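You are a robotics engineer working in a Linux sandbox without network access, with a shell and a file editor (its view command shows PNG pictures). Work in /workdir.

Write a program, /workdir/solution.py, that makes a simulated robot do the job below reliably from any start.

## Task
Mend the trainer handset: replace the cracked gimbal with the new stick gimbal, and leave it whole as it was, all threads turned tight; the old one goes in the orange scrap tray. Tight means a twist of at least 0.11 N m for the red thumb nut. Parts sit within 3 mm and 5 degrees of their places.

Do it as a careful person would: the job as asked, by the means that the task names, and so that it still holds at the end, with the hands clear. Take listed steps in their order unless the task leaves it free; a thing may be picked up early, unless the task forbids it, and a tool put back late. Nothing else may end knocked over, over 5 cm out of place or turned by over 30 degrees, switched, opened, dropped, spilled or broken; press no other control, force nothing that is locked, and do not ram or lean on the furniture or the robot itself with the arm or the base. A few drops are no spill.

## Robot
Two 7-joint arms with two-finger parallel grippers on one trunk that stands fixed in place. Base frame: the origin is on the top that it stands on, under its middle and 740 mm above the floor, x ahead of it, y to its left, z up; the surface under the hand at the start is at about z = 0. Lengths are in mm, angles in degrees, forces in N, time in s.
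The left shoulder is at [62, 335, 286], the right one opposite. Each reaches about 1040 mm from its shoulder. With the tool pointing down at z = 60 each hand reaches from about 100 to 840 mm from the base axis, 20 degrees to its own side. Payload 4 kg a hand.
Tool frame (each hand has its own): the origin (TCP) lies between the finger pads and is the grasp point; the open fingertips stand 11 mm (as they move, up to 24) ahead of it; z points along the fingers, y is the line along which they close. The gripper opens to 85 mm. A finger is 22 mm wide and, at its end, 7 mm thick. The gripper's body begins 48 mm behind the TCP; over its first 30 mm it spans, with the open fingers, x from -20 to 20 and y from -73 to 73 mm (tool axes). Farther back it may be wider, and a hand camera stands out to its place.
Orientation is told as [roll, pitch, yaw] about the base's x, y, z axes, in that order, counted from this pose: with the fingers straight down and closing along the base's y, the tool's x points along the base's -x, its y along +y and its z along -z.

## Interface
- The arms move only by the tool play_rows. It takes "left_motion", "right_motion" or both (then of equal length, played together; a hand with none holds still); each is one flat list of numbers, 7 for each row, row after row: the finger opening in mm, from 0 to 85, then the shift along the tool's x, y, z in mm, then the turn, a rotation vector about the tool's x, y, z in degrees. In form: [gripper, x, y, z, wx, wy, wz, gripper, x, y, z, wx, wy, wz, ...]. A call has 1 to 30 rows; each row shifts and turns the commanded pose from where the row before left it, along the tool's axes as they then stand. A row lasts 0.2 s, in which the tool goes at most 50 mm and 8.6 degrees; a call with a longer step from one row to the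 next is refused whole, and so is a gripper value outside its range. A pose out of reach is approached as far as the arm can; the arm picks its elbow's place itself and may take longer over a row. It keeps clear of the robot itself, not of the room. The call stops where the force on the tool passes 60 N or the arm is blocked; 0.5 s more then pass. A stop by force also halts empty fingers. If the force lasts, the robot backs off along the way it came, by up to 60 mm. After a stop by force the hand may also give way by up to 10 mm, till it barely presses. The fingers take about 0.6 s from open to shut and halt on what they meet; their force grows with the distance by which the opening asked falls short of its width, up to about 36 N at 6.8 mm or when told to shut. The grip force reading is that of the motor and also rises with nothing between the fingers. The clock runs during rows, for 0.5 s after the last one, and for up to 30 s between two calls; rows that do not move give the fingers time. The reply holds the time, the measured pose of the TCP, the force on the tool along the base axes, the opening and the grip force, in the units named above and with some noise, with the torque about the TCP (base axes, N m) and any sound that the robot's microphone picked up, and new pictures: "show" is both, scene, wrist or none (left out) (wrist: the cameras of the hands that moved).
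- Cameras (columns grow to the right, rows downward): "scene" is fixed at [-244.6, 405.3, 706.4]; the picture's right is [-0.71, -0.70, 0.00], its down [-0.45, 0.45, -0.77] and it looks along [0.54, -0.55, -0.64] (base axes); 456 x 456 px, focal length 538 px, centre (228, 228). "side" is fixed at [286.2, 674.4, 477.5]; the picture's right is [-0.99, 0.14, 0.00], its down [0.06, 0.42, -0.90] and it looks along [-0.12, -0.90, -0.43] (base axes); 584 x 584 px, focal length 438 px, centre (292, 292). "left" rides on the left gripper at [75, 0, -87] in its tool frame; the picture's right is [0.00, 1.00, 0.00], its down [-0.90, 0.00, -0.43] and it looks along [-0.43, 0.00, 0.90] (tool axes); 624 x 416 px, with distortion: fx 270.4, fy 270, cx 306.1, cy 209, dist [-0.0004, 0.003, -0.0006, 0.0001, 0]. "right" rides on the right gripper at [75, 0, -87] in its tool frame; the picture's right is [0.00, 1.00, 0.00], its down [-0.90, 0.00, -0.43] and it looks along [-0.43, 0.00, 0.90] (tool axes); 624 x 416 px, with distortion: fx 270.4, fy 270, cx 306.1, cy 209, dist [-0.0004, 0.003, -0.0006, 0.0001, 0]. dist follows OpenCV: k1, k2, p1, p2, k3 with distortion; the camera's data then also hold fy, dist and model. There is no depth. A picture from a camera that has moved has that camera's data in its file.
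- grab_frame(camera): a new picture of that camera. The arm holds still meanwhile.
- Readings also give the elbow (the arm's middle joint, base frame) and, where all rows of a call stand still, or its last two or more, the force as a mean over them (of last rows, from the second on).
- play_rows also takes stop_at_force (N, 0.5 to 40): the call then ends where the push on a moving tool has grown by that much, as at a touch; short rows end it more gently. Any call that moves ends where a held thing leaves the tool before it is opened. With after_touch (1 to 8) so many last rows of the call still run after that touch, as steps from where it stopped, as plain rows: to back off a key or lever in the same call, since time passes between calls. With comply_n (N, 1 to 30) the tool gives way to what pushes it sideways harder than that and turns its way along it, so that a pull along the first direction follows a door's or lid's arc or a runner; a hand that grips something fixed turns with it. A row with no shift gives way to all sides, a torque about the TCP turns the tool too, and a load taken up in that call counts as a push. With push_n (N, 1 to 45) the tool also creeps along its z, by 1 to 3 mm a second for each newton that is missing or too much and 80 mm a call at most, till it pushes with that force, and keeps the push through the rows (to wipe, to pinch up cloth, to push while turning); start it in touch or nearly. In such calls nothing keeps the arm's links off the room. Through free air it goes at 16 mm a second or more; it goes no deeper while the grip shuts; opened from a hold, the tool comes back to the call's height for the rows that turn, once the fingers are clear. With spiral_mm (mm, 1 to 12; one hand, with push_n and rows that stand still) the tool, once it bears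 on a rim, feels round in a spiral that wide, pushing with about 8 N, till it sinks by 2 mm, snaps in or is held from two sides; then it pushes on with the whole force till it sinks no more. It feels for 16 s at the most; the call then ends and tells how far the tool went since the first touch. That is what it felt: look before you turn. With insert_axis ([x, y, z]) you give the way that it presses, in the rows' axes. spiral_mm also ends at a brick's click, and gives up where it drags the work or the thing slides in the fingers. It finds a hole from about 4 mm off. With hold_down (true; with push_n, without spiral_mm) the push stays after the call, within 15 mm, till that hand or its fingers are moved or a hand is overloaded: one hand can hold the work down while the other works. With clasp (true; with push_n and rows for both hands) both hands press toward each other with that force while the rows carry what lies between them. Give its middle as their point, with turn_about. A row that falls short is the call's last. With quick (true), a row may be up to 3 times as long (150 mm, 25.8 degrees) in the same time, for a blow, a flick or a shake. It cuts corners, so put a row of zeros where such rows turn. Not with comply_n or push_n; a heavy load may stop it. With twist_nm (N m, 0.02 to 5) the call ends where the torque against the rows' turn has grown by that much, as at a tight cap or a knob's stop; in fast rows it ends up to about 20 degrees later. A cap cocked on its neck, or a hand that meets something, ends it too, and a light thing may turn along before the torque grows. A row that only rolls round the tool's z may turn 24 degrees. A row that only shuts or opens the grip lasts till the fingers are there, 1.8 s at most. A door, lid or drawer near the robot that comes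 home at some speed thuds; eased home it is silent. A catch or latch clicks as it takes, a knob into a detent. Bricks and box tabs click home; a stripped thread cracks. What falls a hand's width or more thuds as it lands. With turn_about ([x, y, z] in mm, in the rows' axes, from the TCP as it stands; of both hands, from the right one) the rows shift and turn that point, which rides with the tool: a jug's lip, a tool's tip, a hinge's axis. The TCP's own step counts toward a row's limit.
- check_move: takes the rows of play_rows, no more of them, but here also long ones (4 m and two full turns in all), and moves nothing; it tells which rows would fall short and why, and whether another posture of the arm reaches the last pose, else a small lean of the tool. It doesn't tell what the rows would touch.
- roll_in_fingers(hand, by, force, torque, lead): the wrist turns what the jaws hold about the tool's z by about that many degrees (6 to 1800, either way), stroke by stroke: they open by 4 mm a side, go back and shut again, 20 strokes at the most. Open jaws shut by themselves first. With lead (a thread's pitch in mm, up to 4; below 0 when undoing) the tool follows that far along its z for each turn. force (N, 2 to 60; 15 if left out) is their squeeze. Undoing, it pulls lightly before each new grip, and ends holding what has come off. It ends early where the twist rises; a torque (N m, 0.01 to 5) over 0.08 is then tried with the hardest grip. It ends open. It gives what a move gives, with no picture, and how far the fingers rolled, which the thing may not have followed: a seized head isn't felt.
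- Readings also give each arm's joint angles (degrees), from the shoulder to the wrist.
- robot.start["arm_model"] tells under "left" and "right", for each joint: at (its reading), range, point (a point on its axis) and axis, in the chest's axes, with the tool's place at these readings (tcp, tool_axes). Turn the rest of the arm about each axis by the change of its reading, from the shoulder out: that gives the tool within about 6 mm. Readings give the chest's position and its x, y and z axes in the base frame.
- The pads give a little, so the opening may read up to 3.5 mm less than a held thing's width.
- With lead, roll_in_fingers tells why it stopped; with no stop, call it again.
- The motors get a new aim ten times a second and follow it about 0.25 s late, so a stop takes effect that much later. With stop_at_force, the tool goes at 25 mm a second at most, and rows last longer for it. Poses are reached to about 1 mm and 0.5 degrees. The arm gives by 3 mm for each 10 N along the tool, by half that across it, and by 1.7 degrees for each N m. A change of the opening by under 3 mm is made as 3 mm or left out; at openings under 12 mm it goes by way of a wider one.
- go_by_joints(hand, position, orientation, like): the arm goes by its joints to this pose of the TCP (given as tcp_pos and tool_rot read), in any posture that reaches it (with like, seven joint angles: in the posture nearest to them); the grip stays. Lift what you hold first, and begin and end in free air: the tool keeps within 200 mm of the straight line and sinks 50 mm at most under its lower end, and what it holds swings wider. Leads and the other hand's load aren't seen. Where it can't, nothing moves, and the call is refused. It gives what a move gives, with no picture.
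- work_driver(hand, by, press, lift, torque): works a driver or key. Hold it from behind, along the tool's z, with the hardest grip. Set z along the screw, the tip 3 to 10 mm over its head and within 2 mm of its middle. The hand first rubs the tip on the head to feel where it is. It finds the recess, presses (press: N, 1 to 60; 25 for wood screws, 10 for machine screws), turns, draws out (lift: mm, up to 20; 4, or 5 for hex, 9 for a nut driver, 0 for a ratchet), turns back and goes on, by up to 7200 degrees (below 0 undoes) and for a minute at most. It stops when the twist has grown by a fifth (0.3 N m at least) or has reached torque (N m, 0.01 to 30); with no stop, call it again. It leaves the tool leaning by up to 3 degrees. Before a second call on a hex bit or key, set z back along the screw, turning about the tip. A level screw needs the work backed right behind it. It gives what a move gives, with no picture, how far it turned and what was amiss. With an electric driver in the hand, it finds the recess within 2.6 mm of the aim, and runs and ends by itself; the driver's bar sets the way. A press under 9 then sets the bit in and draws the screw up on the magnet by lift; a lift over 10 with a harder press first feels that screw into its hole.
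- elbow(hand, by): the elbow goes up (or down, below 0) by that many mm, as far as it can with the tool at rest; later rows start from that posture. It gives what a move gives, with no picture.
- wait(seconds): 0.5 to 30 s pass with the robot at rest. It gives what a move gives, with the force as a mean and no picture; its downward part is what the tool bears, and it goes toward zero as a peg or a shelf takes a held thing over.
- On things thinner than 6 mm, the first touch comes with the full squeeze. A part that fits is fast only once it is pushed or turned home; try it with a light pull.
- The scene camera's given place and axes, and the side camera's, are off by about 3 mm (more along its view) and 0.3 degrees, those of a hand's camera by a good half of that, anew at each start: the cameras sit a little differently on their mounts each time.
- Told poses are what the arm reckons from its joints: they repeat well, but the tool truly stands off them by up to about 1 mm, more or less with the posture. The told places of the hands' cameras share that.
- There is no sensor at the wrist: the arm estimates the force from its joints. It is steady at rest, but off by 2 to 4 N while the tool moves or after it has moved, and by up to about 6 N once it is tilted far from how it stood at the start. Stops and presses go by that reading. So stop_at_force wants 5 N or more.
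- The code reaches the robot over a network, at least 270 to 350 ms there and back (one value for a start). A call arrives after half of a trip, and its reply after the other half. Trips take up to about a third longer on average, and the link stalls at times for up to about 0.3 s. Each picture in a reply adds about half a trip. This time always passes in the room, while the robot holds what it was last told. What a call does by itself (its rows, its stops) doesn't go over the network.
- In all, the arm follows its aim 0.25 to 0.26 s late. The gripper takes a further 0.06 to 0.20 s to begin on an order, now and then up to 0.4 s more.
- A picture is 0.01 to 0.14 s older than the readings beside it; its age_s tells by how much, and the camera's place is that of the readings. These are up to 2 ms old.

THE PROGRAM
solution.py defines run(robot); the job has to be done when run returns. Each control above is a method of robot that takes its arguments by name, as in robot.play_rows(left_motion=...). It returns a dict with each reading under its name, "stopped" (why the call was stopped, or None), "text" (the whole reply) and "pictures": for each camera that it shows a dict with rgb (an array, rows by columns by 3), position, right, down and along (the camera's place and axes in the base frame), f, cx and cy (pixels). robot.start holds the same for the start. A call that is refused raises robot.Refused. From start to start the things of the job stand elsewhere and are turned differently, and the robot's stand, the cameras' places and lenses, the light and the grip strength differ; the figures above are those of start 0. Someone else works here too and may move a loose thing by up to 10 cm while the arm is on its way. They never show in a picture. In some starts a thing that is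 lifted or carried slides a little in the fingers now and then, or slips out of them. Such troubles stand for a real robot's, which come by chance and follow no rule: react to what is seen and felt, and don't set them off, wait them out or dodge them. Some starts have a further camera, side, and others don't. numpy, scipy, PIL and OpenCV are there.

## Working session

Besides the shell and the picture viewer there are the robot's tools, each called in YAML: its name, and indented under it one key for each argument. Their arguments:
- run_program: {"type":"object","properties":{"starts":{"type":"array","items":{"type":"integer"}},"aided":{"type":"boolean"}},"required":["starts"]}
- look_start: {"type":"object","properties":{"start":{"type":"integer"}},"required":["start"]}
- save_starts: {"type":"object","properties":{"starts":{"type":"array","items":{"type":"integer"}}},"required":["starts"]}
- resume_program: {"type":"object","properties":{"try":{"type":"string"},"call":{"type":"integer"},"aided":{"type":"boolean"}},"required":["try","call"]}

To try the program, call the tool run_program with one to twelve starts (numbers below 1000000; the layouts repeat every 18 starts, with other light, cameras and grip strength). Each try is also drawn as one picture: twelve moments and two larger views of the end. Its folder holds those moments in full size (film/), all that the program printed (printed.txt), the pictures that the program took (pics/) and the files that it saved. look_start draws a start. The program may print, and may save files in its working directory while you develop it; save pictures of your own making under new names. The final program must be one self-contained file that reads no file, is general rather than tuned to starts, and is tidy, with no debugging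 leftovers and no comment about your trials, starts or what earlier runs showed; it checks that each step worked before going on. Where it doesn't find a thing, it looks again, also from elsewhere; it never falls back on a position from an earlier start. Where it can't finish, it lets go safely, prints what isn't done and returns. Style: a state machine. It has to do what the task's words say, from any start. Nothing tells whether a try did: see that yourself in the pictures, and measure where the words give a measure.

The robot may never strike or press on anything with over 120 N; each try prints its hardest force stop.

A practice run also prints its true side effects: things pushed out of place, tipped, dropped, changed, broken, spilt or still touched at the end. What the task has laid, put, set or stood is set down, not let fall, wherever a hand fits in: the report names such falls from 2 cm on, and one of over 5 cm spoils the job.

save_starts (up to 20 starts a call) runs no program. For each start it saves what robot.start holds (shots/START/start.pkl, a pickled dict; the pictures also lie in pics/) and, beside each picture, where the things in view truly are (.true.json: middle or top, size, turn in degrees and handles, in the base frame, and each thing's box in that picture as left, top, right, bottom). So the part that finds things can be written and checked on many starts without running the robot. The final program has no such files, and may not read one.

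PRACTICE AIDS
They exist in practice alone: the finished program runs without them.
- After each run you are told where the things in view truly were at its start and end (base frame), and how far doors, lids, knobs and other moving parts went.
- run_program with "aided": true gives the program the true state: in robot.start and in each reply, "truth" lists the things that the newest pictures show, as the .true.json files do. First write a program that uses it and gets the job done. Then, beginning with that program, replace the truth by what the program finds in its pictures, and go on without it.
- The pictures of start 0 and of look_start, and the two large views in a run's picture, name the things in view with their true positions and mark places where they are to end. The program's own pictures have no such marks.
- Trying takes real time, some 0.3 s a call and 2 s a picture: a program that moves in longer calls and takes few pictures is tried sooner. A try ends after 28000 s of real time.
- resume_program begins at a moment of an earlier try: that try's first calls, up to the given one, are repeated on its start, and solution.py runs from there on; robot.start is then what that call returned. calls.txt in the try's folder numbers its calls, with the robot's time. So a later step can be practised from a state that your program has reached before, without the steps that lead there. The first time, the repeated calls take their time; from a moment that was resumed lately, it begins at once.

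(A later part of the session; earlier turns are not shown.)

```bash
cd /workdir && cat src/60_job* dev/shim.py dev/build.py dev/ed.py dev/v.py
```

```text
# ---------------------------------------------------------------- the job

class State(enum.Enum):
    SURVEY = "find the handset, the new gimbal and the scrap tray"
    MAKE_ROOM = "bring the handset within easy reach"
    INSPECT = "find the cracked gimbal"
    UNDO_NUTS = "take the thumb nuts off"
    LIFT_PLATE = "take the faceplate off"
    SCRAP_OLD = "put the cracked gimbal in the scrap tray"
    FIT_NEW = "fit the new gimbal"
    FIT_PLATE = "put the faceplate back"
    DO_UP_NUTS = "put the thumb nuts back and tighten them"
    PUT_BACK = "leave the handset where it was"
    CHECK = "check the work"
    DONE = "done"


TRIES = 7            # for each state
EASY = 70.0          # workload under which the handset stays where it is
STOP_TWIST = 0.12    # N m at which a nut has come down on the faceplate


class Job(Worker):
    """The state machine: each state does one step, checks it and names the next."""

    def __init__(self, robot):
        self.handset, self.plate, self.tray = make_handset(), make_plate(), make_tray()
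        self.old, self.good, self.new = (make_gimbal(f"{kind} gimbal") for kind in ("cracked", "sound", "new"))
        self.nuts = [make_nut(), make_nut()]
        super().__init__(robot, [self.handset, self.plate, self.tray, self.old, self.good, self.new, *self.nuts])
        self.studs = [stud(-1), stud(1)]
        self.tight = set()
        self.main = None            # the arm that works on the handset
        self.cracked_side = None
        self.origin = None          # where the handset was found

    def run(self):
        state, setbacks, shaken = State.SURVEY, collections.Counter(), False
        while state is not State.DONE and setbacks[state] < TRIES:
            try:
                if shaken:
                    self.recover()
                shaken = False
                state = getattr(self, state.name.lower())()
            except Setback as setback:
                print(f"{state.name}: {setback}")
                setbacks[state] += 1
                shaken = True
        if state is State.DONE:
            print("The handset is mended.")
        else:
            self.give_up(state)

    def give_up(self, state):
        try:
            self.let_go()
        except Setback as setback:
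            print(f"While letting go: {setback}")
        steps = list(State)
        print("Not done:", "; ".join(step.value for step in steps[steps.index(state):-1]))

    # states

    def survey(self):
        if not self.planner.table:
            self.look_round()
        for part in (self.handset, self.tray, self.new):
            if not part.place and not self.spot(part, self.overviews):
                self.seek(part)
        self.planner.map_table(self.overviews)
        self.origin = self.handset.pose
        self.plate.put(self.handset.pose, self.handset)
        for part, place in zip((*self.nuts, self.old, self.good), (*self.studs, pocket(1), pocket(-1))):
            part.put(self.handset.pose @ place, self.handset)
        return State.MAKE_ROOM

    def make_room(self):
        if min(map(self.workload, self.arms)) > EASY:
            goal = self.easier_place()
            if goal:
                self.move_handset(goal)
        views = self.more_overviews(self.handset.pose.p)
        while True:
            costs = {arm: self.workload(arm) + self.errands(arm) for arm in self.arms}
            self.main = min(costs, key=costs.get)
            if costs[self.main] < np.inf:
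                return State.INSPECT
            if not next(views, None):
                raise Setback("neither arm has the room to work on the handset")

    def inspect(self):
        views = self.calibrate_camera(self.main)
        marks = {side: np.median([damage(view, self.handset.pose @ pocket(side)) for view in views]) for side in (-1, 1)}
        self.cracked_side = max(marks, key=marks.get)
        if marks[self.cracked_side] < 1.5 * marks[-self.cracked_side] + 0.02:
            raise Setback("it is not clear which gimbal is cracked")
        self.old.place, self.good.place = pocket(self.cracked_side), pocket(-self.cracked_side)
        return State.UNDO_NUTS

    def undo_nuts(self):
        for nut in self.nuts:
            if nut.seat:
                plan = self.plate_plan(self.main)
                self.unscrew(nut)
                self.park(self.handset.pose.p, [(*plan.goal.p[:2], self.plate.radius)] if plan else [])
        return State.LIFT_PLATE

    def lift_plate(self):
        if self.plate.seat:
            plan = self.plate_plan(self.main)
            if not plan:
                raise Setback("there is no room for the faceplate")
            self.pick_up(self.plate, plan)
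            self.handset.shape = open_body()
            self.set_down(plan.goal)
        return State.SCRAP_OLD

    def scrap_old(self):
        old, tray = self.old, self.tray

        def holds(seated=True):
            return [old.hold(0), old.hold(180)] if seated and old.seat else old.holds(LEANS)

        def goals(arm, hold):
            return [(0, tray.pose @ Pose.level(0, 0, TRAY_FLOOR, yaw)) for yaw in range(0, 360, 45)]

        if old.seat is not tray:
            plan = self.fetch(old, holds, goals, self.arms, self.main)
            self.handset.shape = open_body(self.cracked_side)
            place = tray.pose.inverse() @ plan.goal
            self.bring_over(tray, place, 32)
            if self.lower(tray.pose @ place) > 10:
                raise Setback("the cracked gimbal does not go down into the tray")
            self.release(tray.pose @ place, tray)
            self.check_seated(old, plan.arm.look(), 12)
        return State.FIT_NEW

    def fit_new(self):
        new, handset = self.new, self.handset

        def goals(arm, hold):
            return [(0, handset.pose @ pocket(self.cracked_side, yaw - hold.yaw)) for yaw in (0, 180)]

        if not new.seat:
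            plan = self.fetch(new, lambda *_: new.holds(), goals, [self.main], self.main)
            place = handset.pose.inverse() @ plan.goal
            self.insert(handset, place, POCKET_DEPTH)
            self.release(handset.pose @ place, handset)
            handset.shape = open_body()
        self.check_seated(new, self.main.look(), 2)
        return State.FIT_PLATE

    def fit_plate(self):
        plate, handset = self.plate, self.handset
        if not plate.seat:
            self.fetch(plate, lambda *_: plate.holds(), lambda *_: [(0, handset.pose)], [self.main], self.main)
            self.insert(handset, Pose.level(0, 0, 0, 0), STUD_TOP - PLATE_UNDERSIDE)
            self.release(handset.pose, handset)
            handset.shape = CLOSED_BODY
        self.check_seated(plate, self.main.look(), 2)
        return State.DO_UP_NUTS

    def do_up_nuts(self):
        for nut, place in zip(self.nuts, self.studs):
            if not nut.seat:
                self.start_nut(nut, place)
            if nut not in self.tight:
                self.run_down(nut)
                self.tighten(nut)
                self.tight.add(nut)
        return State.PUT_BACK

    def put_back(self):
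        goal = self.handset.strayed @ self.origin
        if flat(goal.p - self.handset.pose.p) > 25 or abs(wrap(goal.yaw - self.handset.pose.yaw)) > 18:
            self.move_handset(goal)
        return State.CHECK

    def check(self):
        arm = self.main
        self.travel(arm, arm.facing(self.handset.pose.at([0, 0, HOVER])))
        view = arm.look()
        for part in (self.plate, *self.nuts):
            self.check_seated(part, view, 2.5)
        for arm in self.arms:
            self.stow(arm)
        return State.DONE

    # where to work

    def workload(self, arm):
        """The strain of doing all the work on the handset, where it is, with one arm."""
        planner, pose = self.planner, self.handset.pose
        cost = min(planner.visit(arm, pose @ hold) for hold in self.plate.holds())
        for side in (-1, 1):
            cost += min(planner.visit(arm, pose @ pocket(side) @ self.old.hold(yaw)) for yaw in (0, 180))
            point = (pose @ stud(side) @ self.nuts[0].hold(0)).p
            stroke = cost < np.inf and planner.stroke(arm, point)
            if not stroke:
                return np.inf
            cost += planner.visit(arm, arm.facing(point, stroke.middle)) + 35 * (140 / stroke.half - 1)
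        return cost

    def errands(self, arm):
        """The strain for an arm of putting the faceplate aside, and of going to the new gimbal and to the tray."""
        plan = self.plate_plan(arm)
        return (0.5 * plan.cost if plan else np.inf) + sum(
            min(25, *(self.planner.visit(arm, part.pose @ hold) for hold in self.new.holds()))
            for part in (self.new, self.tray))

    def easier_place(self):
        """A pose near the handset's own where the work on it is easier."""
        handset, found = self.handset, self.handset.pose
        least, best = min(map(self.workload, self.arms)) - 25, None
        for distance in (20, 40, 60, 85, 110, 140):
            for shift, turn in itertools.product(circle(0, 0, distance, 12)[0], (0, -25, 25)):
                pose = found.shifted([*shift, 0]).turned(turn)
                if self.planner.fits_in(handset, pose):
                    handset.put(pose)
                    cost = min(map(self.workload, self.arms)) + 0.4 * distance + 0.5 * abs(turn)
                    least, best = min((least, best), (cost, pose), key=lambda option: option[0])
            if least < EASY:
                break
        handset.put(found)
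        return best

    def move_handset(self, goal):
        handset = self.handset
        plan = self.planner.plan(handset, handset.pose, handset.holds(LEANS), lambda *_: [(0, goal)], self.arms)
        if not plan:
            raise Setback("no arm can move the handset")
        self.pick_up(handset, plan)
        self.set_down(goal)

    def plate_plan(self, arm):
        planner, plate = self.planner, self.plate
        goals = planner.resting(plate, plate.pose, planner.free_spots(plate, plate.pose.p, arm))
        return planner.plan(plate, plate.pose, plate.holds(), goals, [arm])

    # measuring

    def calibrate_camera(self, arm):
        """Look at the handset from all round, and learn from that how the hand's camera sits."""
        centre, views = self.handset.pose.p[:2], []
        stroke = self.planner.stroke(arm, [*centre, HOVER - 25]) or Stroke(0, 0)
        for share, height in ((-1, 25), (-0.35, -25), (0.35, 25), (1, -25)):
            self.travel(arm, arm.facing([*centre, HOVER + height], stroke.middle + share * stroke.half))
            views.append(arm.look())
            self.confirm(self.handset, views[-1])
        arm.mount, pose = calibrate(views, self.handset.shape, self.handset.pose)
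        self.handset.put(pose)
        return views

    def check_seated(self, part, view, within):
        """See that a part sits level in its place on another."""
        self.confirm(part, view)
        shape = DIAL if part is self.new else part.shape
        found = fit([view], shape, part.pose, IN_SPACE if part is self.plate else (1, 1, 5, 0, 0, 10))
        if found.score < 0.6 or np.abs(found.pose.at(part.hull) - part.pose.at(part.hull))[:, 2].max() > within:
            raise Setback(f"the {part.name} does not sit in its place")

    # the thumb nuts

    def nut_stroke(self, nut):
        stroke = self.planner.stroke(self.main, (nut.pose @ nut.hold(0)).p)
        if not stroke:
            raise Setback("there is no room to turn a thumb nut")
        return stroke

    def at_nut(self, nut, twist):
        return self.main.facing((nut.pose @ nut.hold(0)).p, twist)

    def reach_nut(self, nut):
        """Bring the fingers round a nut on its stud, unless they are there."""
        stroke = self.nut_stroke(nut)
        pose = self.at_nut(nut, stroke.middle)
        if np.linalg.norm(pose.p - self.main.pose.p) > 6:
            self.approach(self.main, nut, nut.pose.inverse() @ pose)
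        return stroke

    def turn_nut(self, nut, twist, angle, **options):
        """Take a new grip at this twist and turn, following the thread; tells how far, and why it stopped."""
        arm = self.main
        arm.set_grip(nut.grasp.opening)
        self.confirm(nut, arm.look())
        there = self.at_nut(nut, arm.twist(arm.aim))
        if flat(there.p - arm.aim.p) > 2.5 or abs(there.p[2] - arm.aim.p[2]) > 1 or arm.aim.tilt > 0.5:
            arm.creep(there)
        if abs(twist - arm.twist(arm.aim)) > 1:
            arm.roll(twist - arm.twist(arm.aim))
        self.grip(arm, nut)
        height = nut.place.p[2]
        climb = np.clip(height + angle * PITCH / 360, PLATE_TOP, THREAD_TOP) - height
        turned, stopped = arm.roll(angle, climb, **options)
        nut.place = nut.place.shifted(climb * turned / angle * UP)
        return turned, stopped

    def unscrew(self, nut):
        """Turn a nut off its thread, and end with it in the fingers."""
        arm = self.main
        middle, half = self.reach_nut(nut)
        for _ in range(40):
            if nut.place.p[2] > THREAD_TOP - 0.01:
                break
            self.turn_nut(nut, middle - half, 2 * half)
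        for _ in range(8):
            self.turn_nut(nut, middle - half, half)
            gripped, hold = arm.aim, nut.hold(arm.aim.yaw - nut.pose.yaw)
            arm.glide(gripped.shifted(7 * UP), step=2.0)
            plate = fit([arm.look()], CLOSED_BODY, self.handset.pose, IN_SPACE)
            if plate.score > SURE and plate.pose.at(nut.place.p * [1, 1, 0])[2] < 2.5:
                self.take(arm, nut, hold)
                return
            arm.glide(gripped, step=2.0)
            self.turn_nut(nut, middle - half, 2 * half)
        raise Setback("a thumb nut does not come off")

    def start_nut(self, nut, place):
        """Set a nut on its stud and catch the thread."""
        arm, handset = self.main, self.handset
        place = place.at_height(THREAD_TOP)
        point = (handset.pose @ place @ nut.hold(0)).p
        stroke = self.planner.stroke(arm, point)
        if not stroke:
            raise Setback("there is no room to turn a thumb nut")
        plan = self.fetch(nut, lambda *_: nut.holds(),
                          lambda _, hold: [(0, arm.facing(point, stroke.middle) @ hold.inverse())], [arm], arm)
        place = handset.pose.inverse() @ plan.goal
        self.insert(handset, place, STUD_TOP - THREAD_TOP)
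        self.load = None
        nut.put(handset.pose @ place, handset)
        arm.roll(-stroke.half, push_n=4)

    def run_down(self, nut):
        """Turn a nut until it comes down on the faceplate."""
        middle, half = self.reach_nut(nut)
        for _ in range(math.ceil(1800 / half)):
            _, stopped = self.turn_nut(nut, middle + half, -2 * half, twist_nm=STOP_TWIST)
            if stopped and nut.place.p[2] < PLATE_TOP + 1.5:
                nut.place = nut.place.at_height(PLATE_TOP)
                return
        raise Setback("a thumb nut does not come down")

    def tighten(self, nut):
        """Turn on until the handset begins to turn along, which takes about twice the twist that is asked."""
        arm = self.main
        middle, half = self.nut_stroke(nut)
        self.turn_nut(nut, middle + min(half, 60), -15, step=4.0)
        before = self.handset.pose.yaw
        for _ in range(8):
            found = fit([arm.look()], CLOSED_BODY, self.handset.pose, reaches=(12, 7, 4, 2.5, 2))
            if found.score < SURE or wrap(before - found.pose.yaw) > 2:
                arm.set_grip(nut.grasp.opening)
                arm.creep(arm.aim.shifted(STANDOFF * UP))
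                self.check_seated(nut, arm.look(), 2)
                if wrap(before - self.handset.pose.yaw) > 2:
                    return
                break
            arm.roll(-8, step=4.0)
        raise Setback("a thumb nut is not tight yet")


def run(robot):
    Job(robot).run()

# ======== dev shim
import time as _time, traceback as _tb, pickle as _pk, zlib as _zl
np.set_printoptions(suppress=True, precision=1, linewidth=250)
_L = open('log.txt', 'w'); _S = dict(t=0.0, n=0, depth=0, pic=0, quiet=0, truth=None)
def _fmt(v):
    if isinstance(v, Pose): return '<%.1f %.1f %.1f y%.1f%s>' % (*v.p, v.yaw, ' t%.1f' % v.tilt if v.tilt > .5 else '')
    if isinstance(v, Part): return v.name
    if isinstance(v, Arm): return v.hand
    if isinstance(v, (float, np.floating)): return '%.2f' % v
    if isinstance(v, (tuple, list)): return '(' + ','.join(_fmt(x) for x in v[:6]) + ')'
    if isinstance(v, (View, Shape)) or callable(v): return '.'
    return str(v)[:90]
def _log(*a):
    _L.write('%6.1f c%d %s%s\n' % (_S['t'], _S['n'], ' ' * _S['depth'], ' '.join(x if isinstance(x, str) else _fmt(x) for x in a))); _L.flush()
def _trace(cls, name, pre=True, quiet=False):
    f = getattr(cls, name)
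    def g(self, *a, **k):
        if _S['quiet']: return f(self, *a, **k)
        if pre: _log(name, *a)
        _S['depth'] += 1; _S['quiet'] += quiet
        try: r = f(self, *a, **k)
        except Setback as e: _log('!!', str(e)); raise
        finally: _S['depth'] -= 1; _S['quiet'] -= quiet
        if r is not None and not isinstance(r, (View, State)): _log(name, '->', r)
        return r
    setattr(cls, name, g)
for _n in 'travel spot seek approach pick_up carry lower release set_down park bring_over insert fetch recover let_go look_past_load check_seated unscrew start_nut run_down tighten turn_nut move_handset'.split():
    if hasattr(Job, _n): _trace(Job if _n in Job.__dict__ else Worker, _n, quiet=_n == 'spot')
_trace(Job, 'easier_place', quiet=True); _trace(Planner, 'plan', pre=False, quiet=True)
def _state(name):
    f = getattr(Job, name)
    def g(self):
        _log('=====', name.upper(), 'real %.0f' % (_time.time() - _S['t0']))
        keep = self.overviews; self.overviews = []
        for a in self.arms: a.robot = None; a.readings.pop('pictures', None)
        open('state_%04d_%s.pkl' % (_S['n'], name), 'wb').write(_zl.compress(_pk.dumps(_plain(self))))
        for a in self.arms: a.robot = _S['robot']
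        self.overviews = keep
        return f(self)
    setattr(Job, name, g)
def _plain(j):
    P = lambda p: None if p is None else (p.p.tolist(), p.R.tolist())
    ps = j.planner.parts; t = j.planner.table
    return dict(parts=[(P(p.place), ps.index(p.seat) if p.seat else None) for p in ps], main=j.arms.index(j.main) if j.main else None,
                arms=[(a.mount.tolist(), a.stowed, P(a.home), a.stow_joints.tolist(), a.grip) for a in j.arms], side=j.cracked_side, origin=P(j.origin),
                tight=[ps.index(n) for n in j.tight], table=t and (np.packbits(t.room > 0).tobytes(), np.packbits(t.indoors > 0).tobytes()))
for _s in list(State)[:-1]: _state(_s.name.lower())
_fit = fit
def fit(views, shape, guess, *a, **k):
    r = _fit(views, shape, guess, *a, **k)
    if not _S['quiet']:
        d = guess.inverse() @ r.pose
        _log('fit', {id(PLATE): 'PLATE', id(CLOSED_BODY): 'CLOSED', id(NUT): 'NUT', id(GIMBAL): 'GIMBAL', id(TRAY): 'TRAY', id(DIAL): 'DIAL'}.get(id(shape), 'BODY'), r.pose, 'd', str(d.p), str(turn_of(d.R)), 'score %.2f seen %.2f' % (r.score, r.seen))
    return r
_cal = calibrate
def calibrate(*a):
    r = _cal(*a); _log('calibrate', str(np.round(r[0], 2).tolist()), r[1]); return r
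_dam = damage
def damage(*a):
    r = _dam(*a); _log('damage %.3f' % r); return r
class _Proxy:
    def __init__(s, r): s._r = r; s.start = r.start; s.Refused = r.Refused; s.last = {}
    def __getattr__(s, name):
        def call(**k):
            r = getattr(s._r, name)(**k); _S['n'] += 1; _S['t'] = r.get('t', _S['t'])
            h = k.get('hand') or k.get('camera') or ('left' if 'left_motion' in k else 'right')
            if name == 'grab_frame':
                _log('look', h)
                for i, t in enumerate(x for x in r.get('truth') or () if 'centre' in x and x['name'] != 'leaflet'):
                    line = '%s %s y%s t%s' % (t['name'], t['centre'], t['yaw'], t['tilt'])
                    if line not in s.last: _log('   TRUE', line)
                    s.last[line] = 1
            else:
                o = {a: b for a, b in k.items() if a in ('stop_at_force', 'twist_nm', 'push_n', 'spiral_mm')}
                _log('.', name[:4], h[0], str(len(k.get(h + '_motion', ())) // 7), str(list(o.values()) or ''), str(r[h + '_tcp_pos']), str(r[h + '_tool_rot']), 'F', str(r[h + '_force']), 'M', str(r[h + '_torque'][2]),
                     'w', str(r[h + '_grip_width']), 'j3 %.0f j7 %.0f' % (r[h + '_joint angles'][2], r[h + '_joint angles'][6]), 'STOP ' + r['stopped'][:150] if r['stopped'] else '', str(r.get('sound') or r.get('sounds') or ''))
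            return r
        return call
def run(robot):
    _S['t0'] = _time.time(); _S['robot'] = _Proxy(robot)
    try: Job(_S['robot']).run()
    except Exception: print(_tb.format_exc()[-900:]); _log(_tb.format_exc())
    print('sim %.0f real %.0f calls %d' % (_S['t'], _time.time() - _S['t0'], _S['n']))
import sys,glob
src=''.join(open(f).read() for f in sorted(glob.glob('/workdir/src/*.py')))
for f in sys.argv[1:]: src+='\n'+open(f).read()
open('/workdir/solution.py','w').write(src); compile(src,'solution.py','exec'); print(len(src.splitlines()),'lines')
def sub(f,a,b):
    import glob
    f=glob.glob('/workdir/src/'+f+'*')[0] if '/' not in f else f
    s=open(f).read(); assert s.count(a)==1,(f,a[:60],s.count(a)); open(f,'w').write(s.replace(a,b))
def cut(f,a,b,new):
    import glob
    f=glob.glob('/workdir/src/'+f+'*')[0] if '/' not in f else f
    s=open(f).read(); i=s.index(a); j=s.index(b,i+1) if b else len(s); open(f,'w').write(s[:i]+new+s[j:])
import glob, pickle, sys, json, time, os
exec(''.join(open(f).read() for f in sorted(glob.glob('/workdir/src/*.py'))))
np.set_printoptions(suppress=True,precision=2,linewidth=200)
def load(run,i):
    f=glob.glob(f'/workdir/runs/{run}{"" if "start" in run else "*"}/snap_{i:03d}_*')[0]; return pickle.load(open(f,'rb'))
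def view_of(s,mount=np.zeros(6),h='left'): return View(s['pic'],s['state'][h+'_grip_width'],mount)
def pic_of(png):
    p=json.load(open(png[:-4]+'.json')); p['rgb']=cv2.imread(png)[...,::-1]; return p
def draw(view,items,scale=2,crop=None,gamma=0.75,text=None):
    im=(255*(view.image[...,:3]/255)**gamma); im[view.clear==0]=im[view.clear==0]*0.7+np.array([60,0,60])
    im=cv2.resize(im.clip(0,255).astype(np.uint8),None,fx=scale,fy=scale,interpolation=cv2.INTER_CUBIC)
    for shape,pose in items:
        m=match_edges(view,shape,pose,2)
        if not len(m.points): continue
        px=view.project(pose.at(m.points)); e=np.abs(np.sum((px-m.pixels)*m.normals,1))
        for p,f,d in zip(px,m.found,e):
            cv2.circle(im,tuple(np.round(((p+.5)*scale-.5)*16).astype(int)),20,(0,255,0) if f and d<1 else (255,255,0) if f else (255,0,255),-1,cv2.LINE_AA,4)
    if crop is not None:
        l,t,r,b=[int(c*scale) for c in crop]; im=np.ascontiguousarray(im[max(t,0):b,max(l,0):r])
    if text: cv2.putText(im,text,(3,14),0,.5,(255,255,0),1,cv2.LINE_AA)
    return im
def sheet(ims,cols,out='/workdir/dev/a.png'):
    h=max(i.shape[0] for i in ims); w=max(i.shape[1] for i in ims); M=np.zeros((h*((len(ims)+cols-1)//cols),w*cols,3),np.uint8)
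    for k,i in enumerate(ims): M[k//cols*h:k//cols*h+i.shape[0],k%cols*w:k%cols*w+i.shape[1]]=i
    cv2.imwrite(out,M[...,::-1])
TRUE={0:[(257,-80,-40),(85,73,155),(335,-306,-79),(543,10,-91)],1:[(193,-27,-91),(342,103,-85),(221,-295,-128),(594,-93,-97)],2:[(275,296,136),(25,217,-86),(43,521,-73),None],
3:[(191,167,-110),(148,345,12),(187,-194,-69),(531,208,-97)],4:[(186,36,-106),(262,230,-16),(190,-170,-60),(497,-7,-94)],5:[(276,11,-68),(120,96,-51),(317,-227,-93),(551,115,-86)],
6:[(228,-463,14),(235,-71,-62),(481,-368,-73),(479,-73,-50)],7:[(200,-5,-38),(258,288,158),(295,-251,-52),(553,75,-96)],8:[(278,87,-120),(247,243,105),(250,-173,-62),(578,70,-91)],
9:[(315,127,-97),(135,-22,-58),(220,-147,-94),(543,191,-91)],10:[(272,-52,-129),(177,120,65),(252,-329,-81),(548,-85,-86)],11:[(213,-148,-82),(236,53,85),(342,-347,-113),(549,60,-107)],
12:[(276,148,-102),(166,389,142),(151,-130,-83),(549,-20,-103)],13:[(302,56,-73),(382,284,-69),(186,-176,-72),(606,62,-94)],14:[(191,-34,-112),(129,195,-117),(374,-312,-96),(480,11,-86)],
15:[(198,-33,-68),(439,9,-71),(409,-120,-74),(594,58,-90)],16:[(237,4,23),(85,154,54),(255,336,39),None],17:[(192,-67,-35),(253,187,141),(297,-273,-127),(498,121,-93)]}
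def survey_views(n):
    d=glob.glob(f'/workdir/runs/01[23]_start{n}')[0]; out=[]
    for f in sorted(glob.glob(d+'/pics/*.png')):
        if '000_' in f and ('left' in f or 'right' in f) or ('scene' in f and '000_' not in f): continue
        v=View(pic_of(f),85 if 'left' in f or 'right' in f else None); v.name=f.split('/')[-1][:-4]; out.append(v)
    return out
LAY=[0,1,2,3,22,5,6,7,8,9,10,11,12,13,14,15,16,17]
def logged(run,call):
    """(View without mask opening, hand pose, opening) of the look that was call number `call` in a logged try."""
    import re
    d=glob.glob(f'/workdir/runs/{run}')[0]; looks=[]; last={}; mount={}
    for line in open(d+'/log.txt'):
        m=re.match(r'\s*[\d.]+ c(\d+) +\. \w+ (\w) \d+ .*?(\[[^\]]*,[^\]]*\]) (\[[^\]]*,[^\]]*\]) F .* w ([\d.-]+)',line)
        if m: last[m[2]]=(Pose(eval(m[3]),Rotation.from_euler('xyz',eval(m[4]),degrees=True).as_matrix()),float(m[5]))
        m=re.search(r'calibrate (\[.*?\])',line)
        if m: mount[looks[-1][1]]=np.array(eval(m[1]))
        m=re.match(r'\s*[\d.]+ c(\d+) +look (\w+)\s*$',line)
        if m: looks.append((int(m[1]),m[2],*last.get(m[2][0],(None,85))))
    files=[f for f in sorted(glob.glob(d+'/pics/*.png'),key=lambda f:int(f.split('/')[-1].split('_')[0])) if '/000_' not in f]
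    k=[l[0] for l in looks].index(call); _,h,pose,w=looks[k]
    return View(pic_of(files[k]),w,mount.get(h,np.zeros(6))),pose,w
def fits_in_log(run,kind,minscore=0.3):
    import re
    out=[]; seen=set()
    for line in open(glob.glob(f'/workdir/runs/{run}')[0]+'/log.txt'):
        m=re.match(r'\s*[\d.]+ c(\d+) +fit (\w+) <([\d.-]+) ([\d.-]+) ([\d.-]+) y([\d.-]+).*score ([\d.]+)',line)
        if m and m[2]==kind and float(m[7])>minscore and m[1] not in seen: seen.add(m[1]); out.append((int(m[1]),Pose.level(*map(float,m.groups()[2:6]))))
    return out
def fit_dims(items,build,x0,spread=ON_TABLE,reaches=(4,3,2,2)):
    """items: (view, pose). Alternates pose fits and shape parameter fits."""
    x=np.array(x0,float); poses=[p for _,p in items]
    for reach in reaches:
        sh=build(x); poses=[fit([v],sh,p,spread,(reach,2)).pose for (v,_),p in zip(items,poses)]
        ms=[match_edges(v,sh,p,reach) for (v,_),p in zip(items,poses)]
        idx=[[int(np.argmin(np.abs(sh.points-q).sum(1))) for q in m.points] for m in ms]
        free=np.flatnonzero(spread); n=len(x)
        def err(y):
            s=build(y[:n]); out=[]
            for k,(m,i,p) in enumerate(zip(ms,idx,poses)):
                c=np.zeros(6); c[free]=y[n+k*len(free):n+(k+1)*len(free)]
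                out.append(edge_errors(m._replace(points=s.points[i]),p.nudged(c)))
            return np.concatenate(out+[0.05*y[n:],0.05*(y[:n]-x0)])
        r=least_squares(err,np.r_[x,np.zeros(len(items)*len(free))],loss='soft_l1',f_scale=0.5,max_nfev=8); x=r.x[:n]
    sh=build(x); fs=[fit([v],sh,p,spread) for (v,_),p in zip(items,poses)]
    print('dims',x,'rms',np.sqrt(np.mean(np.minimum(r.fun**2,4))).round(2),'scores',np.round([f.score for f in fs],2))
    return x,fs
```

```bash
cd /workdir && python dev/build.py dev/shim.py && nproc && free -g | head -2 && df -h /workdir | tail -1 && ls runs | tail -8
```

```text
1666 lines
2
               total        used        free      shared  buff/cache   available
Mem:               3           0           3           0           0           3
/dev/vda        252G  2.0G   80G   3% /
013_start5
013_start7
013_start8
013_start9
014_start0
014_start13
014_start5
015_start5
```

run_program:
  starts: [0,13,5,1,2,7]
  aided: true

```text
start 0: the program ran to its end; ended at 318 s after 140 calls; force stops 0; side effects: none; picture: runs/016_start0/film.png
truly, at the start (base frame, mm): blue handset body middle [265.0, -69.0, 27.0], turned -40.0 degrees; stick gimbal middle [221.0, -49.0, 40.0], turned -40.0 degrees; stick gimbal middle [85.0, 73.0, 26.0], turned 155.0 degrees; handset faceplate middle [257.0, -80.0, 48.0], turned -40.0 degrees; red thumb nut middle [224.0, -118.0, 48.0], turned -40.0 degrees; red thumb nut middle [290.0, -41.0, 48.0], turned -40.0 degrees; cracked gimbal middle [292.0, -110.0, 40.0], turned -40.0 degrees; orange scrap tray top [335.0, -306.0, 4.0], turned 101.0 degrees; leaflet middle [543.0, 10.0, 133.0], turned -91.0 degrees; orange scrap tray middle [335.0, -306.0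, 15.0], turned -79.0 degrees
truly, at the end (base frame, mm): blue handset body middle [225.0, -188.0, 27.0], turned -173.0 degrees; stick gimbal middle [270.0, -169.0, 40.0], turned -173.0 degrees; stick gimbal middle [85.0, 73.0, 26.0], turned 155.0 degrees; handset faceplate middle [224.0, -175.0, 48.0], turned -173.0 degrees; red thumb nut middle [217.0, -124.0, 53.0], turned -152.0 degrees; red thumb nut middle [230.0, -225.0, 48.0], turned -173.0 degrees; cracked gimbal middle [177.0, -181.0, 40.0], turned -173.0 degrees; orange scrap tray top [367.0, -300.0, 4.0], turned 81.0 degrees; leaflet middle [543.0, 10.0, 133.0], turned -91.0 degrees; orange scrap tray middle [367.0, -300.0, 15.0], turned -99.0 degrees
UNDO_NUTS: the handset has moved
UNDO_NUTS: the handset has moved
UNDO_NUTS: the handset has moved
UNDO_NUTS: the handset is not where it was
UNDO_NUTS: there is no room to turn a thumb nut
UNDO_NUTS: there is no room to turn a thumb nut
UNDO_NUTS: there is no room to turn a thumb nut
Not done: take the thumb nuts off; take the faceplate off; put the cracked gimbal in the scrap tray; fit the new gimbal; put the faceplate back; put the thumb nuts back and tighten them; leave the handset where it was; check the work
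sim 318 real 450 calls 140

start 13: the program ran to its end; ended at 1125 s after 627 calls; force stops 0; side effects: none; picture: runs/016_start13/film.png
truly, at the start (base frame, mm): blue handset body middle [315.0, 60.0, 27.0], turned -73.0 degrees; stick gimbal middle [288.0, 101.0, 40.0], turned -73.0 degrees; stick gimbal middle [382.0, 284.0, 26.0], turned -69.0 degrees; handset faceplate middle [302.0, 56.0, 48.0], turned -73.0 degrees; red thumb nut middle [253.0, 41.0, 48.0], turned -73.0 degrees; red thumb nut middle [351.0, 71.0, 48.0], turned -73.0 degrees; cracked gimbal middle [316.0, 11.0, 40.0], turned -73.0 degrees; orange scrap tray top [186.0, -176.0, 4.0], turned 108.0 degrees; leaflet middle [606.0, 62.0, 133.0], turned -94.0 degrees; orange scrap tray middle [186.0, -176.0, 15.0], turned -72.0 degrees
truly, at the end (base frame, mm): blue handset body middle [313.0, 56.0, 27.0], turned -79.0 degrees; stick gimbal middle [291.0, 99.0, 40.0], turned -79.0 degrees; stick gimbal middle [308.0, 7.0, 40.0], turned -79.0 degrees; handset faceplate middle [299.0, 53.0, 48.0], turned -79.0 degrees; red thumb nut middle [249.0, 44.0, 48.0], turned -78.0 degrees; red thumb nut middle [350.0, 62.0, 49.0], turned 96.0 degrees; cracked gimbal middle [186.0, -177.0, 30.0], turned -73.0 degrees; orange scrap tray top [186.0, -176.0, 4.0], turned 108.0 degrees; leaflet middle [606.0, 62.0, 133.0], turned -94.0 degrees; orange scrap tray middle [186.0, -176.0, 15.0], turned -72.0 degrees
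DO_UP_NUTS: a thumb nut is not tight yet
DO_UP_NUTS: a thumb nut is not tight yet
DO_UP_NUTS: a thumb nut is not tight yet
DO_UP_NUTS: a thumb nut is not tight yet
DO_UP_NUTS: a thumb nut does not come down
DO_UP_NUTS: a thumb nut is not tight yet
DO_UP_NUTS: a thumb nut is not tight yet
Not done: put the thumb nuts back and tighten them; leave the handset where it was; check the work
sim 1124 real 1783 calls 627

start 5: the program ran to its end; ended at 1044 s after 491 calls; force stops 0; side effects: none; picture: runs/016_start5/film.png
truly, at the start (base frame, mm): blue handset body middle [289.0, 16.0, 27.0], turned -68.0 degrees; stick gimbal middle [259.0, 54.0, 40.0], turned -68.0 degrees; stick gimbal middle [120.0, 96.0, 26.0], turned -51.0 degrees; handset faceplate middle [276.0, 11.0, 48.0], turned -68.0 degrees; red thumb nut middle [229.0, -8.0, 48.0], turned -68.0 degrees; red thumb nut middle [324.0, 30.0, 48.0], turned -68.0 degrees; cracked gimbal middle [294.0, -33.0, 40.0], turned -68.0 degrees; orange scrap tray top [317.0, -227.0, 4.0], turned 87.0 degrees; leaflet middle [551.0, 115.0, 133.0], turned -86.0 degrees; orange scrap tray middle [317.0, -227.0, 15.0], turned -93.0 degrees
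truly, at the end (base frame, mm): blue handset body middle [295.0, 2.0, 27.0], turned -82.0 degrees; stick gimbal middle [275.0, 47.0, 40.0], turned -82.0 degrees; stick gimbal middle [289.0, -46.0, 40.0], turned -82.0 degrees; handset faceplate middle [282.0, 1.0, 48.0], turned -82.0 degrees; red thumb nut middle [231.0, -7.0, 48.0], turned -1.0 degrees; red thumb nut middle [10.0, 175.0, 7.0], turned 93.0 degrees; cracked gimbal middle [320.0, -227.0, 30.0], turned -93.0 degrees; orange scrap tray top [317.0, -227.0, 4.0], turned 87.0 degrees; leaflet middle [551.0, 115.0, 133.0], turned -86.0 degrees; orange scrap tray middle [317.0, -227.0, 15.0], turned -93.0 degrees
SCRAP_OLD: the cracked gimbal has slid in the fingers
SCRAP_OLD: the cracked gimbal has slid in the fingers
SCRAP_OLD: the cracked gimbal has slid in the fingers
DO_UP_NUTS: a thumb nut is not tight yet
DO_UP_NUTS: the handset is not where it was
DO_UP_NUTS: the handset has moved
DO_UP_NUTS: the fingers missed the thumb nut
DO_UP_NUTS: the fingers missed the thumb nut
DO_UP_NUTS: the fingers missed the thumb nut
DO_UP_NUTS: the fingers missed the thumb nut
Not done: put the thumb nuts back and tighten them; leave the handset where it was; check the work
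sim 1043 real 1400 calls 491

start 1: the program ran to its end; ended at 1356 s after 745 calls; force stops 0; side effects: none; picture: runs/016_start1/film.png
truly, at the start (base frame, mm): blue handset body middle [207.0, -27.0, 27.0], turned -91.0 degrees; stick gimbal middle [194.0, 20.0, 40.0], turned -91.0 degrees; stick gimbal middle [342.0, 103.0, 26.0], turned -85.0 degrees; handset faceplate middle [193.0, -27.0, 48.0], turned -91.0 degrees; red thumb nut middle [142.0, -26.0, 48.0], turned -91.0 degrees; red thumb nut middle [244.0, -27.0, 48.0], turned -91.0 degrees; cracked gimbal middle [193.0, -74.0, 40.0], turned -91.0 degrees; orange scrap tray top [221.0, -295.0, 4.0], turned 52.0 degrees; leaflet middle [594.0, -93.0, 133.0], turned -97.0 degrees; orange scrap tray middle [221.0, -295.0, 15.0], turned -128.0 degrees
truly, at the end (base frame, mm): blue handset body middle [221.0, -49.0, 27.0], turned -91.0 degrees; stick gimbal middle [207.0, -2.0, 40.0], turned -91.0 degrees; stick gimbal middle [206.0, -96.0, 40.0], turned 179.0 degrees; handset faceplate middle [206.0, -49.0, 48.0], turned -91.0 degrees; red thumb nut middle [156.0, -48.0, 48.0], turned -91.0 degrees; red thumb nut middle [258.0, -50.0, 48.0], turned -51.0 degrees; cracked gimbal middle [221.0, -295.0, 30.0], turned -83.0 degrees; orange scrap tray top [221.0, -295.0, 4.0], turned 52.0 degrees
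SCRAP_OLD: the cracked gimbal has slid in the fingers
SCRAP_OLD: the cracked gimbal has slid in the fingers
SCRAP_OLD: the cracked gimbal has slid in the fingers
SCRAP_OLD: the cracked gimbal has slid in the fingers
FIT_PLATE: the faceplate has slid in the fingers
FIT_PLATE: the left hand was stopped: stopped in row 3 (left hand): the held thing left the tool; the commanded pose is now the measured one
DO_UP_NUTS: a thumb nut does not come down
DO_UP_NUTS: a thumb nut is not tight yet
DO_UP_NUTS: the handset has moved
DO_UP_NUTS: a thumb nut is not tight yet
DO_UP_NUTS: a thumb nut is not tight yet
The handset is mended.
sim 1356 real 2082 calls 745

start 2: the program ran to its end; ended at 1458 s after 727 calls; force stops 0; side effects: none; picture: runs/016_start2/film.png
truly, at the start (base frame, mm): blue handset body middle [266.0, 287.0, 27.0], turned 136.0 degrees; stick gimbal middle [309.0, 264.0, 40.0], turned 136.0 degrees; stick gimbal middle [25.0, 217.0, 26.0], turned -86.0 degrees; handset faceplate middle [275.0, 296.0, 48.0], turned 136.0 degrees; red thumb nut middle [310.0, 333.0, 48.0], turned 136.0 degrees; red thumb nut middle [240.0, 260.0, 48.0], turned 136.0 degrees; cracked gimbal middle [241.0, 329.0, 40.0], turned 136.0 degrees; orange scrap tray top [43.0, 521.0, 4.0], turned -73.0 degrees
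truly, at the end (base frame, mm): blue handset body middle [261.0, 294.0, 27.0], turned 129.0 degrees; stick gimbal middle [301.0, 266.0, 40.0], turned 129.0 degrees; stick gimbal middle [243.0, 339.0, 40.0], turned -141.0 degrees; handset faceplate middle [271.0, 302.0, 48.0], turned 129.0 degrees; red thumb nut middle [312.0, 334.0, 48.0], turned -178.0 degrees; red thumb nut middle [232.0, 270.0, 48.0], turned 153.0 degrees; cracked gimbal middle [41.0, 521.0, 30.0], turned -73.0 degrees; orange scrap tray top [43.0, 521.0, 4.0], turned -73.0 degrees
SCRAP_OLD: the cracked gimbal has slid in the fingers
SCRAP_OLD: the cracked gimbal has slid in the fingers
SCRAP_OLD: the cracked gimbal has slid in the fingers
SCRAP_OLD: the scrap tray is not where it was
FIT_NEW: the new gimbal has slid in the fingers
FIT_NEW: the new gimbal has slid in the fingers
DO_UP_NUTS: the thumb nut has slid in the fingers
DO_UP_NUTS: a thumb nut is not tight yet
DO_UP_NUTS: the handset has moved
DO_UP_NUTS: the handset has moved
DO_UP_NUTS: the thumb nut has slid in the fingers
The handset is mended.
sim 1458 real 2102 calls 727

start 7: the program ran to its end; ended at 413 s after 148 calls; force stops 0; side effects: none; picture: runs/016_start7/film.png
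truly, at the start (base frame, mm): blue handset body middle [209.0, 5.0, 27.0], turned -38.0 degrees; stick gimbal middle [163.0, 24.0, 40.0], turned -38.0 degrees; stick gimbal middle [258.0, 288.0, 26.0], turned 158.0 degrees; handset faceplate middle [200.0, -5.0, 48.0], turned -38.0 degrees; red thumb nut middle [169.0, -45.0, 48.0], turned -38.0 degrees; red thumb nut middle [232.0, 35.0, 48.0], turned -38.0 degrees; cracked gimbal middle [237.0, -34.0, 40.0], turned -38.0 degrees; orange scrap tray top [295.0, -251.0, 4.0], turned 128.0 degrees; leaflet middle [553.0, 75.0, 133.0], turned -96.0 degrees; orange scrap tray middle [295.0, -251.0, 15.0], turned -52.0 degrees
truly, at the end (base frame, mm): blue handset body middle [209.0, 5.0, 27.0], turned -38.0 degrees; stick gimbal middle [163.0, 24.0, 40.0], turned -38.0 degrees; stick gimbal middle [258.0, 288.0, 26.0], turned 158.0 degrees; handset faceplate middle [200.0, -5.0, 48.0], turned -38.0 degrees; red thumb nut middle [169.0, -45.0, 48.0], turned -38.0 degrees; red thumb nut middle [232.0, 35.0, 48.0], turned -38.0 degrees; cracked gimbal middle [237.0, -34.0, 40.0], turned -38.0 degrees; orange scrap tray top [295.0, -251.0, 4.0], turned 128.0 degrees; orange scrap tray middle [295.0, -251.0, 15.0], turned -52.0 degrees
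MAKE_ROOM: neither arm has the room to work on the handset
MAKE_ROOM: neither arm has the room to work on the handset
MAKE_ROOM: neither arm has the room to work on the handset
MAKE_ROOM: neither arm has the room to work on the handset
MAKE_ROOM: neither arm has the room to work on the handset
MAKE_ROOM: neither arm has the room to work on the handset
MAKE_ROOM: neither arm has the room to work on the handset
Not done: bring the handset within easy reach; find the cracked gimbal; take the thumb nuts off; take the faceplate off; put the cracked gimbal in the scrap tray; fit the new gimbal; put the faceplate back; put the thumb nuts back and tighten them; leave the handset where it was; check the work
sim 412 real 483 calls 148
```

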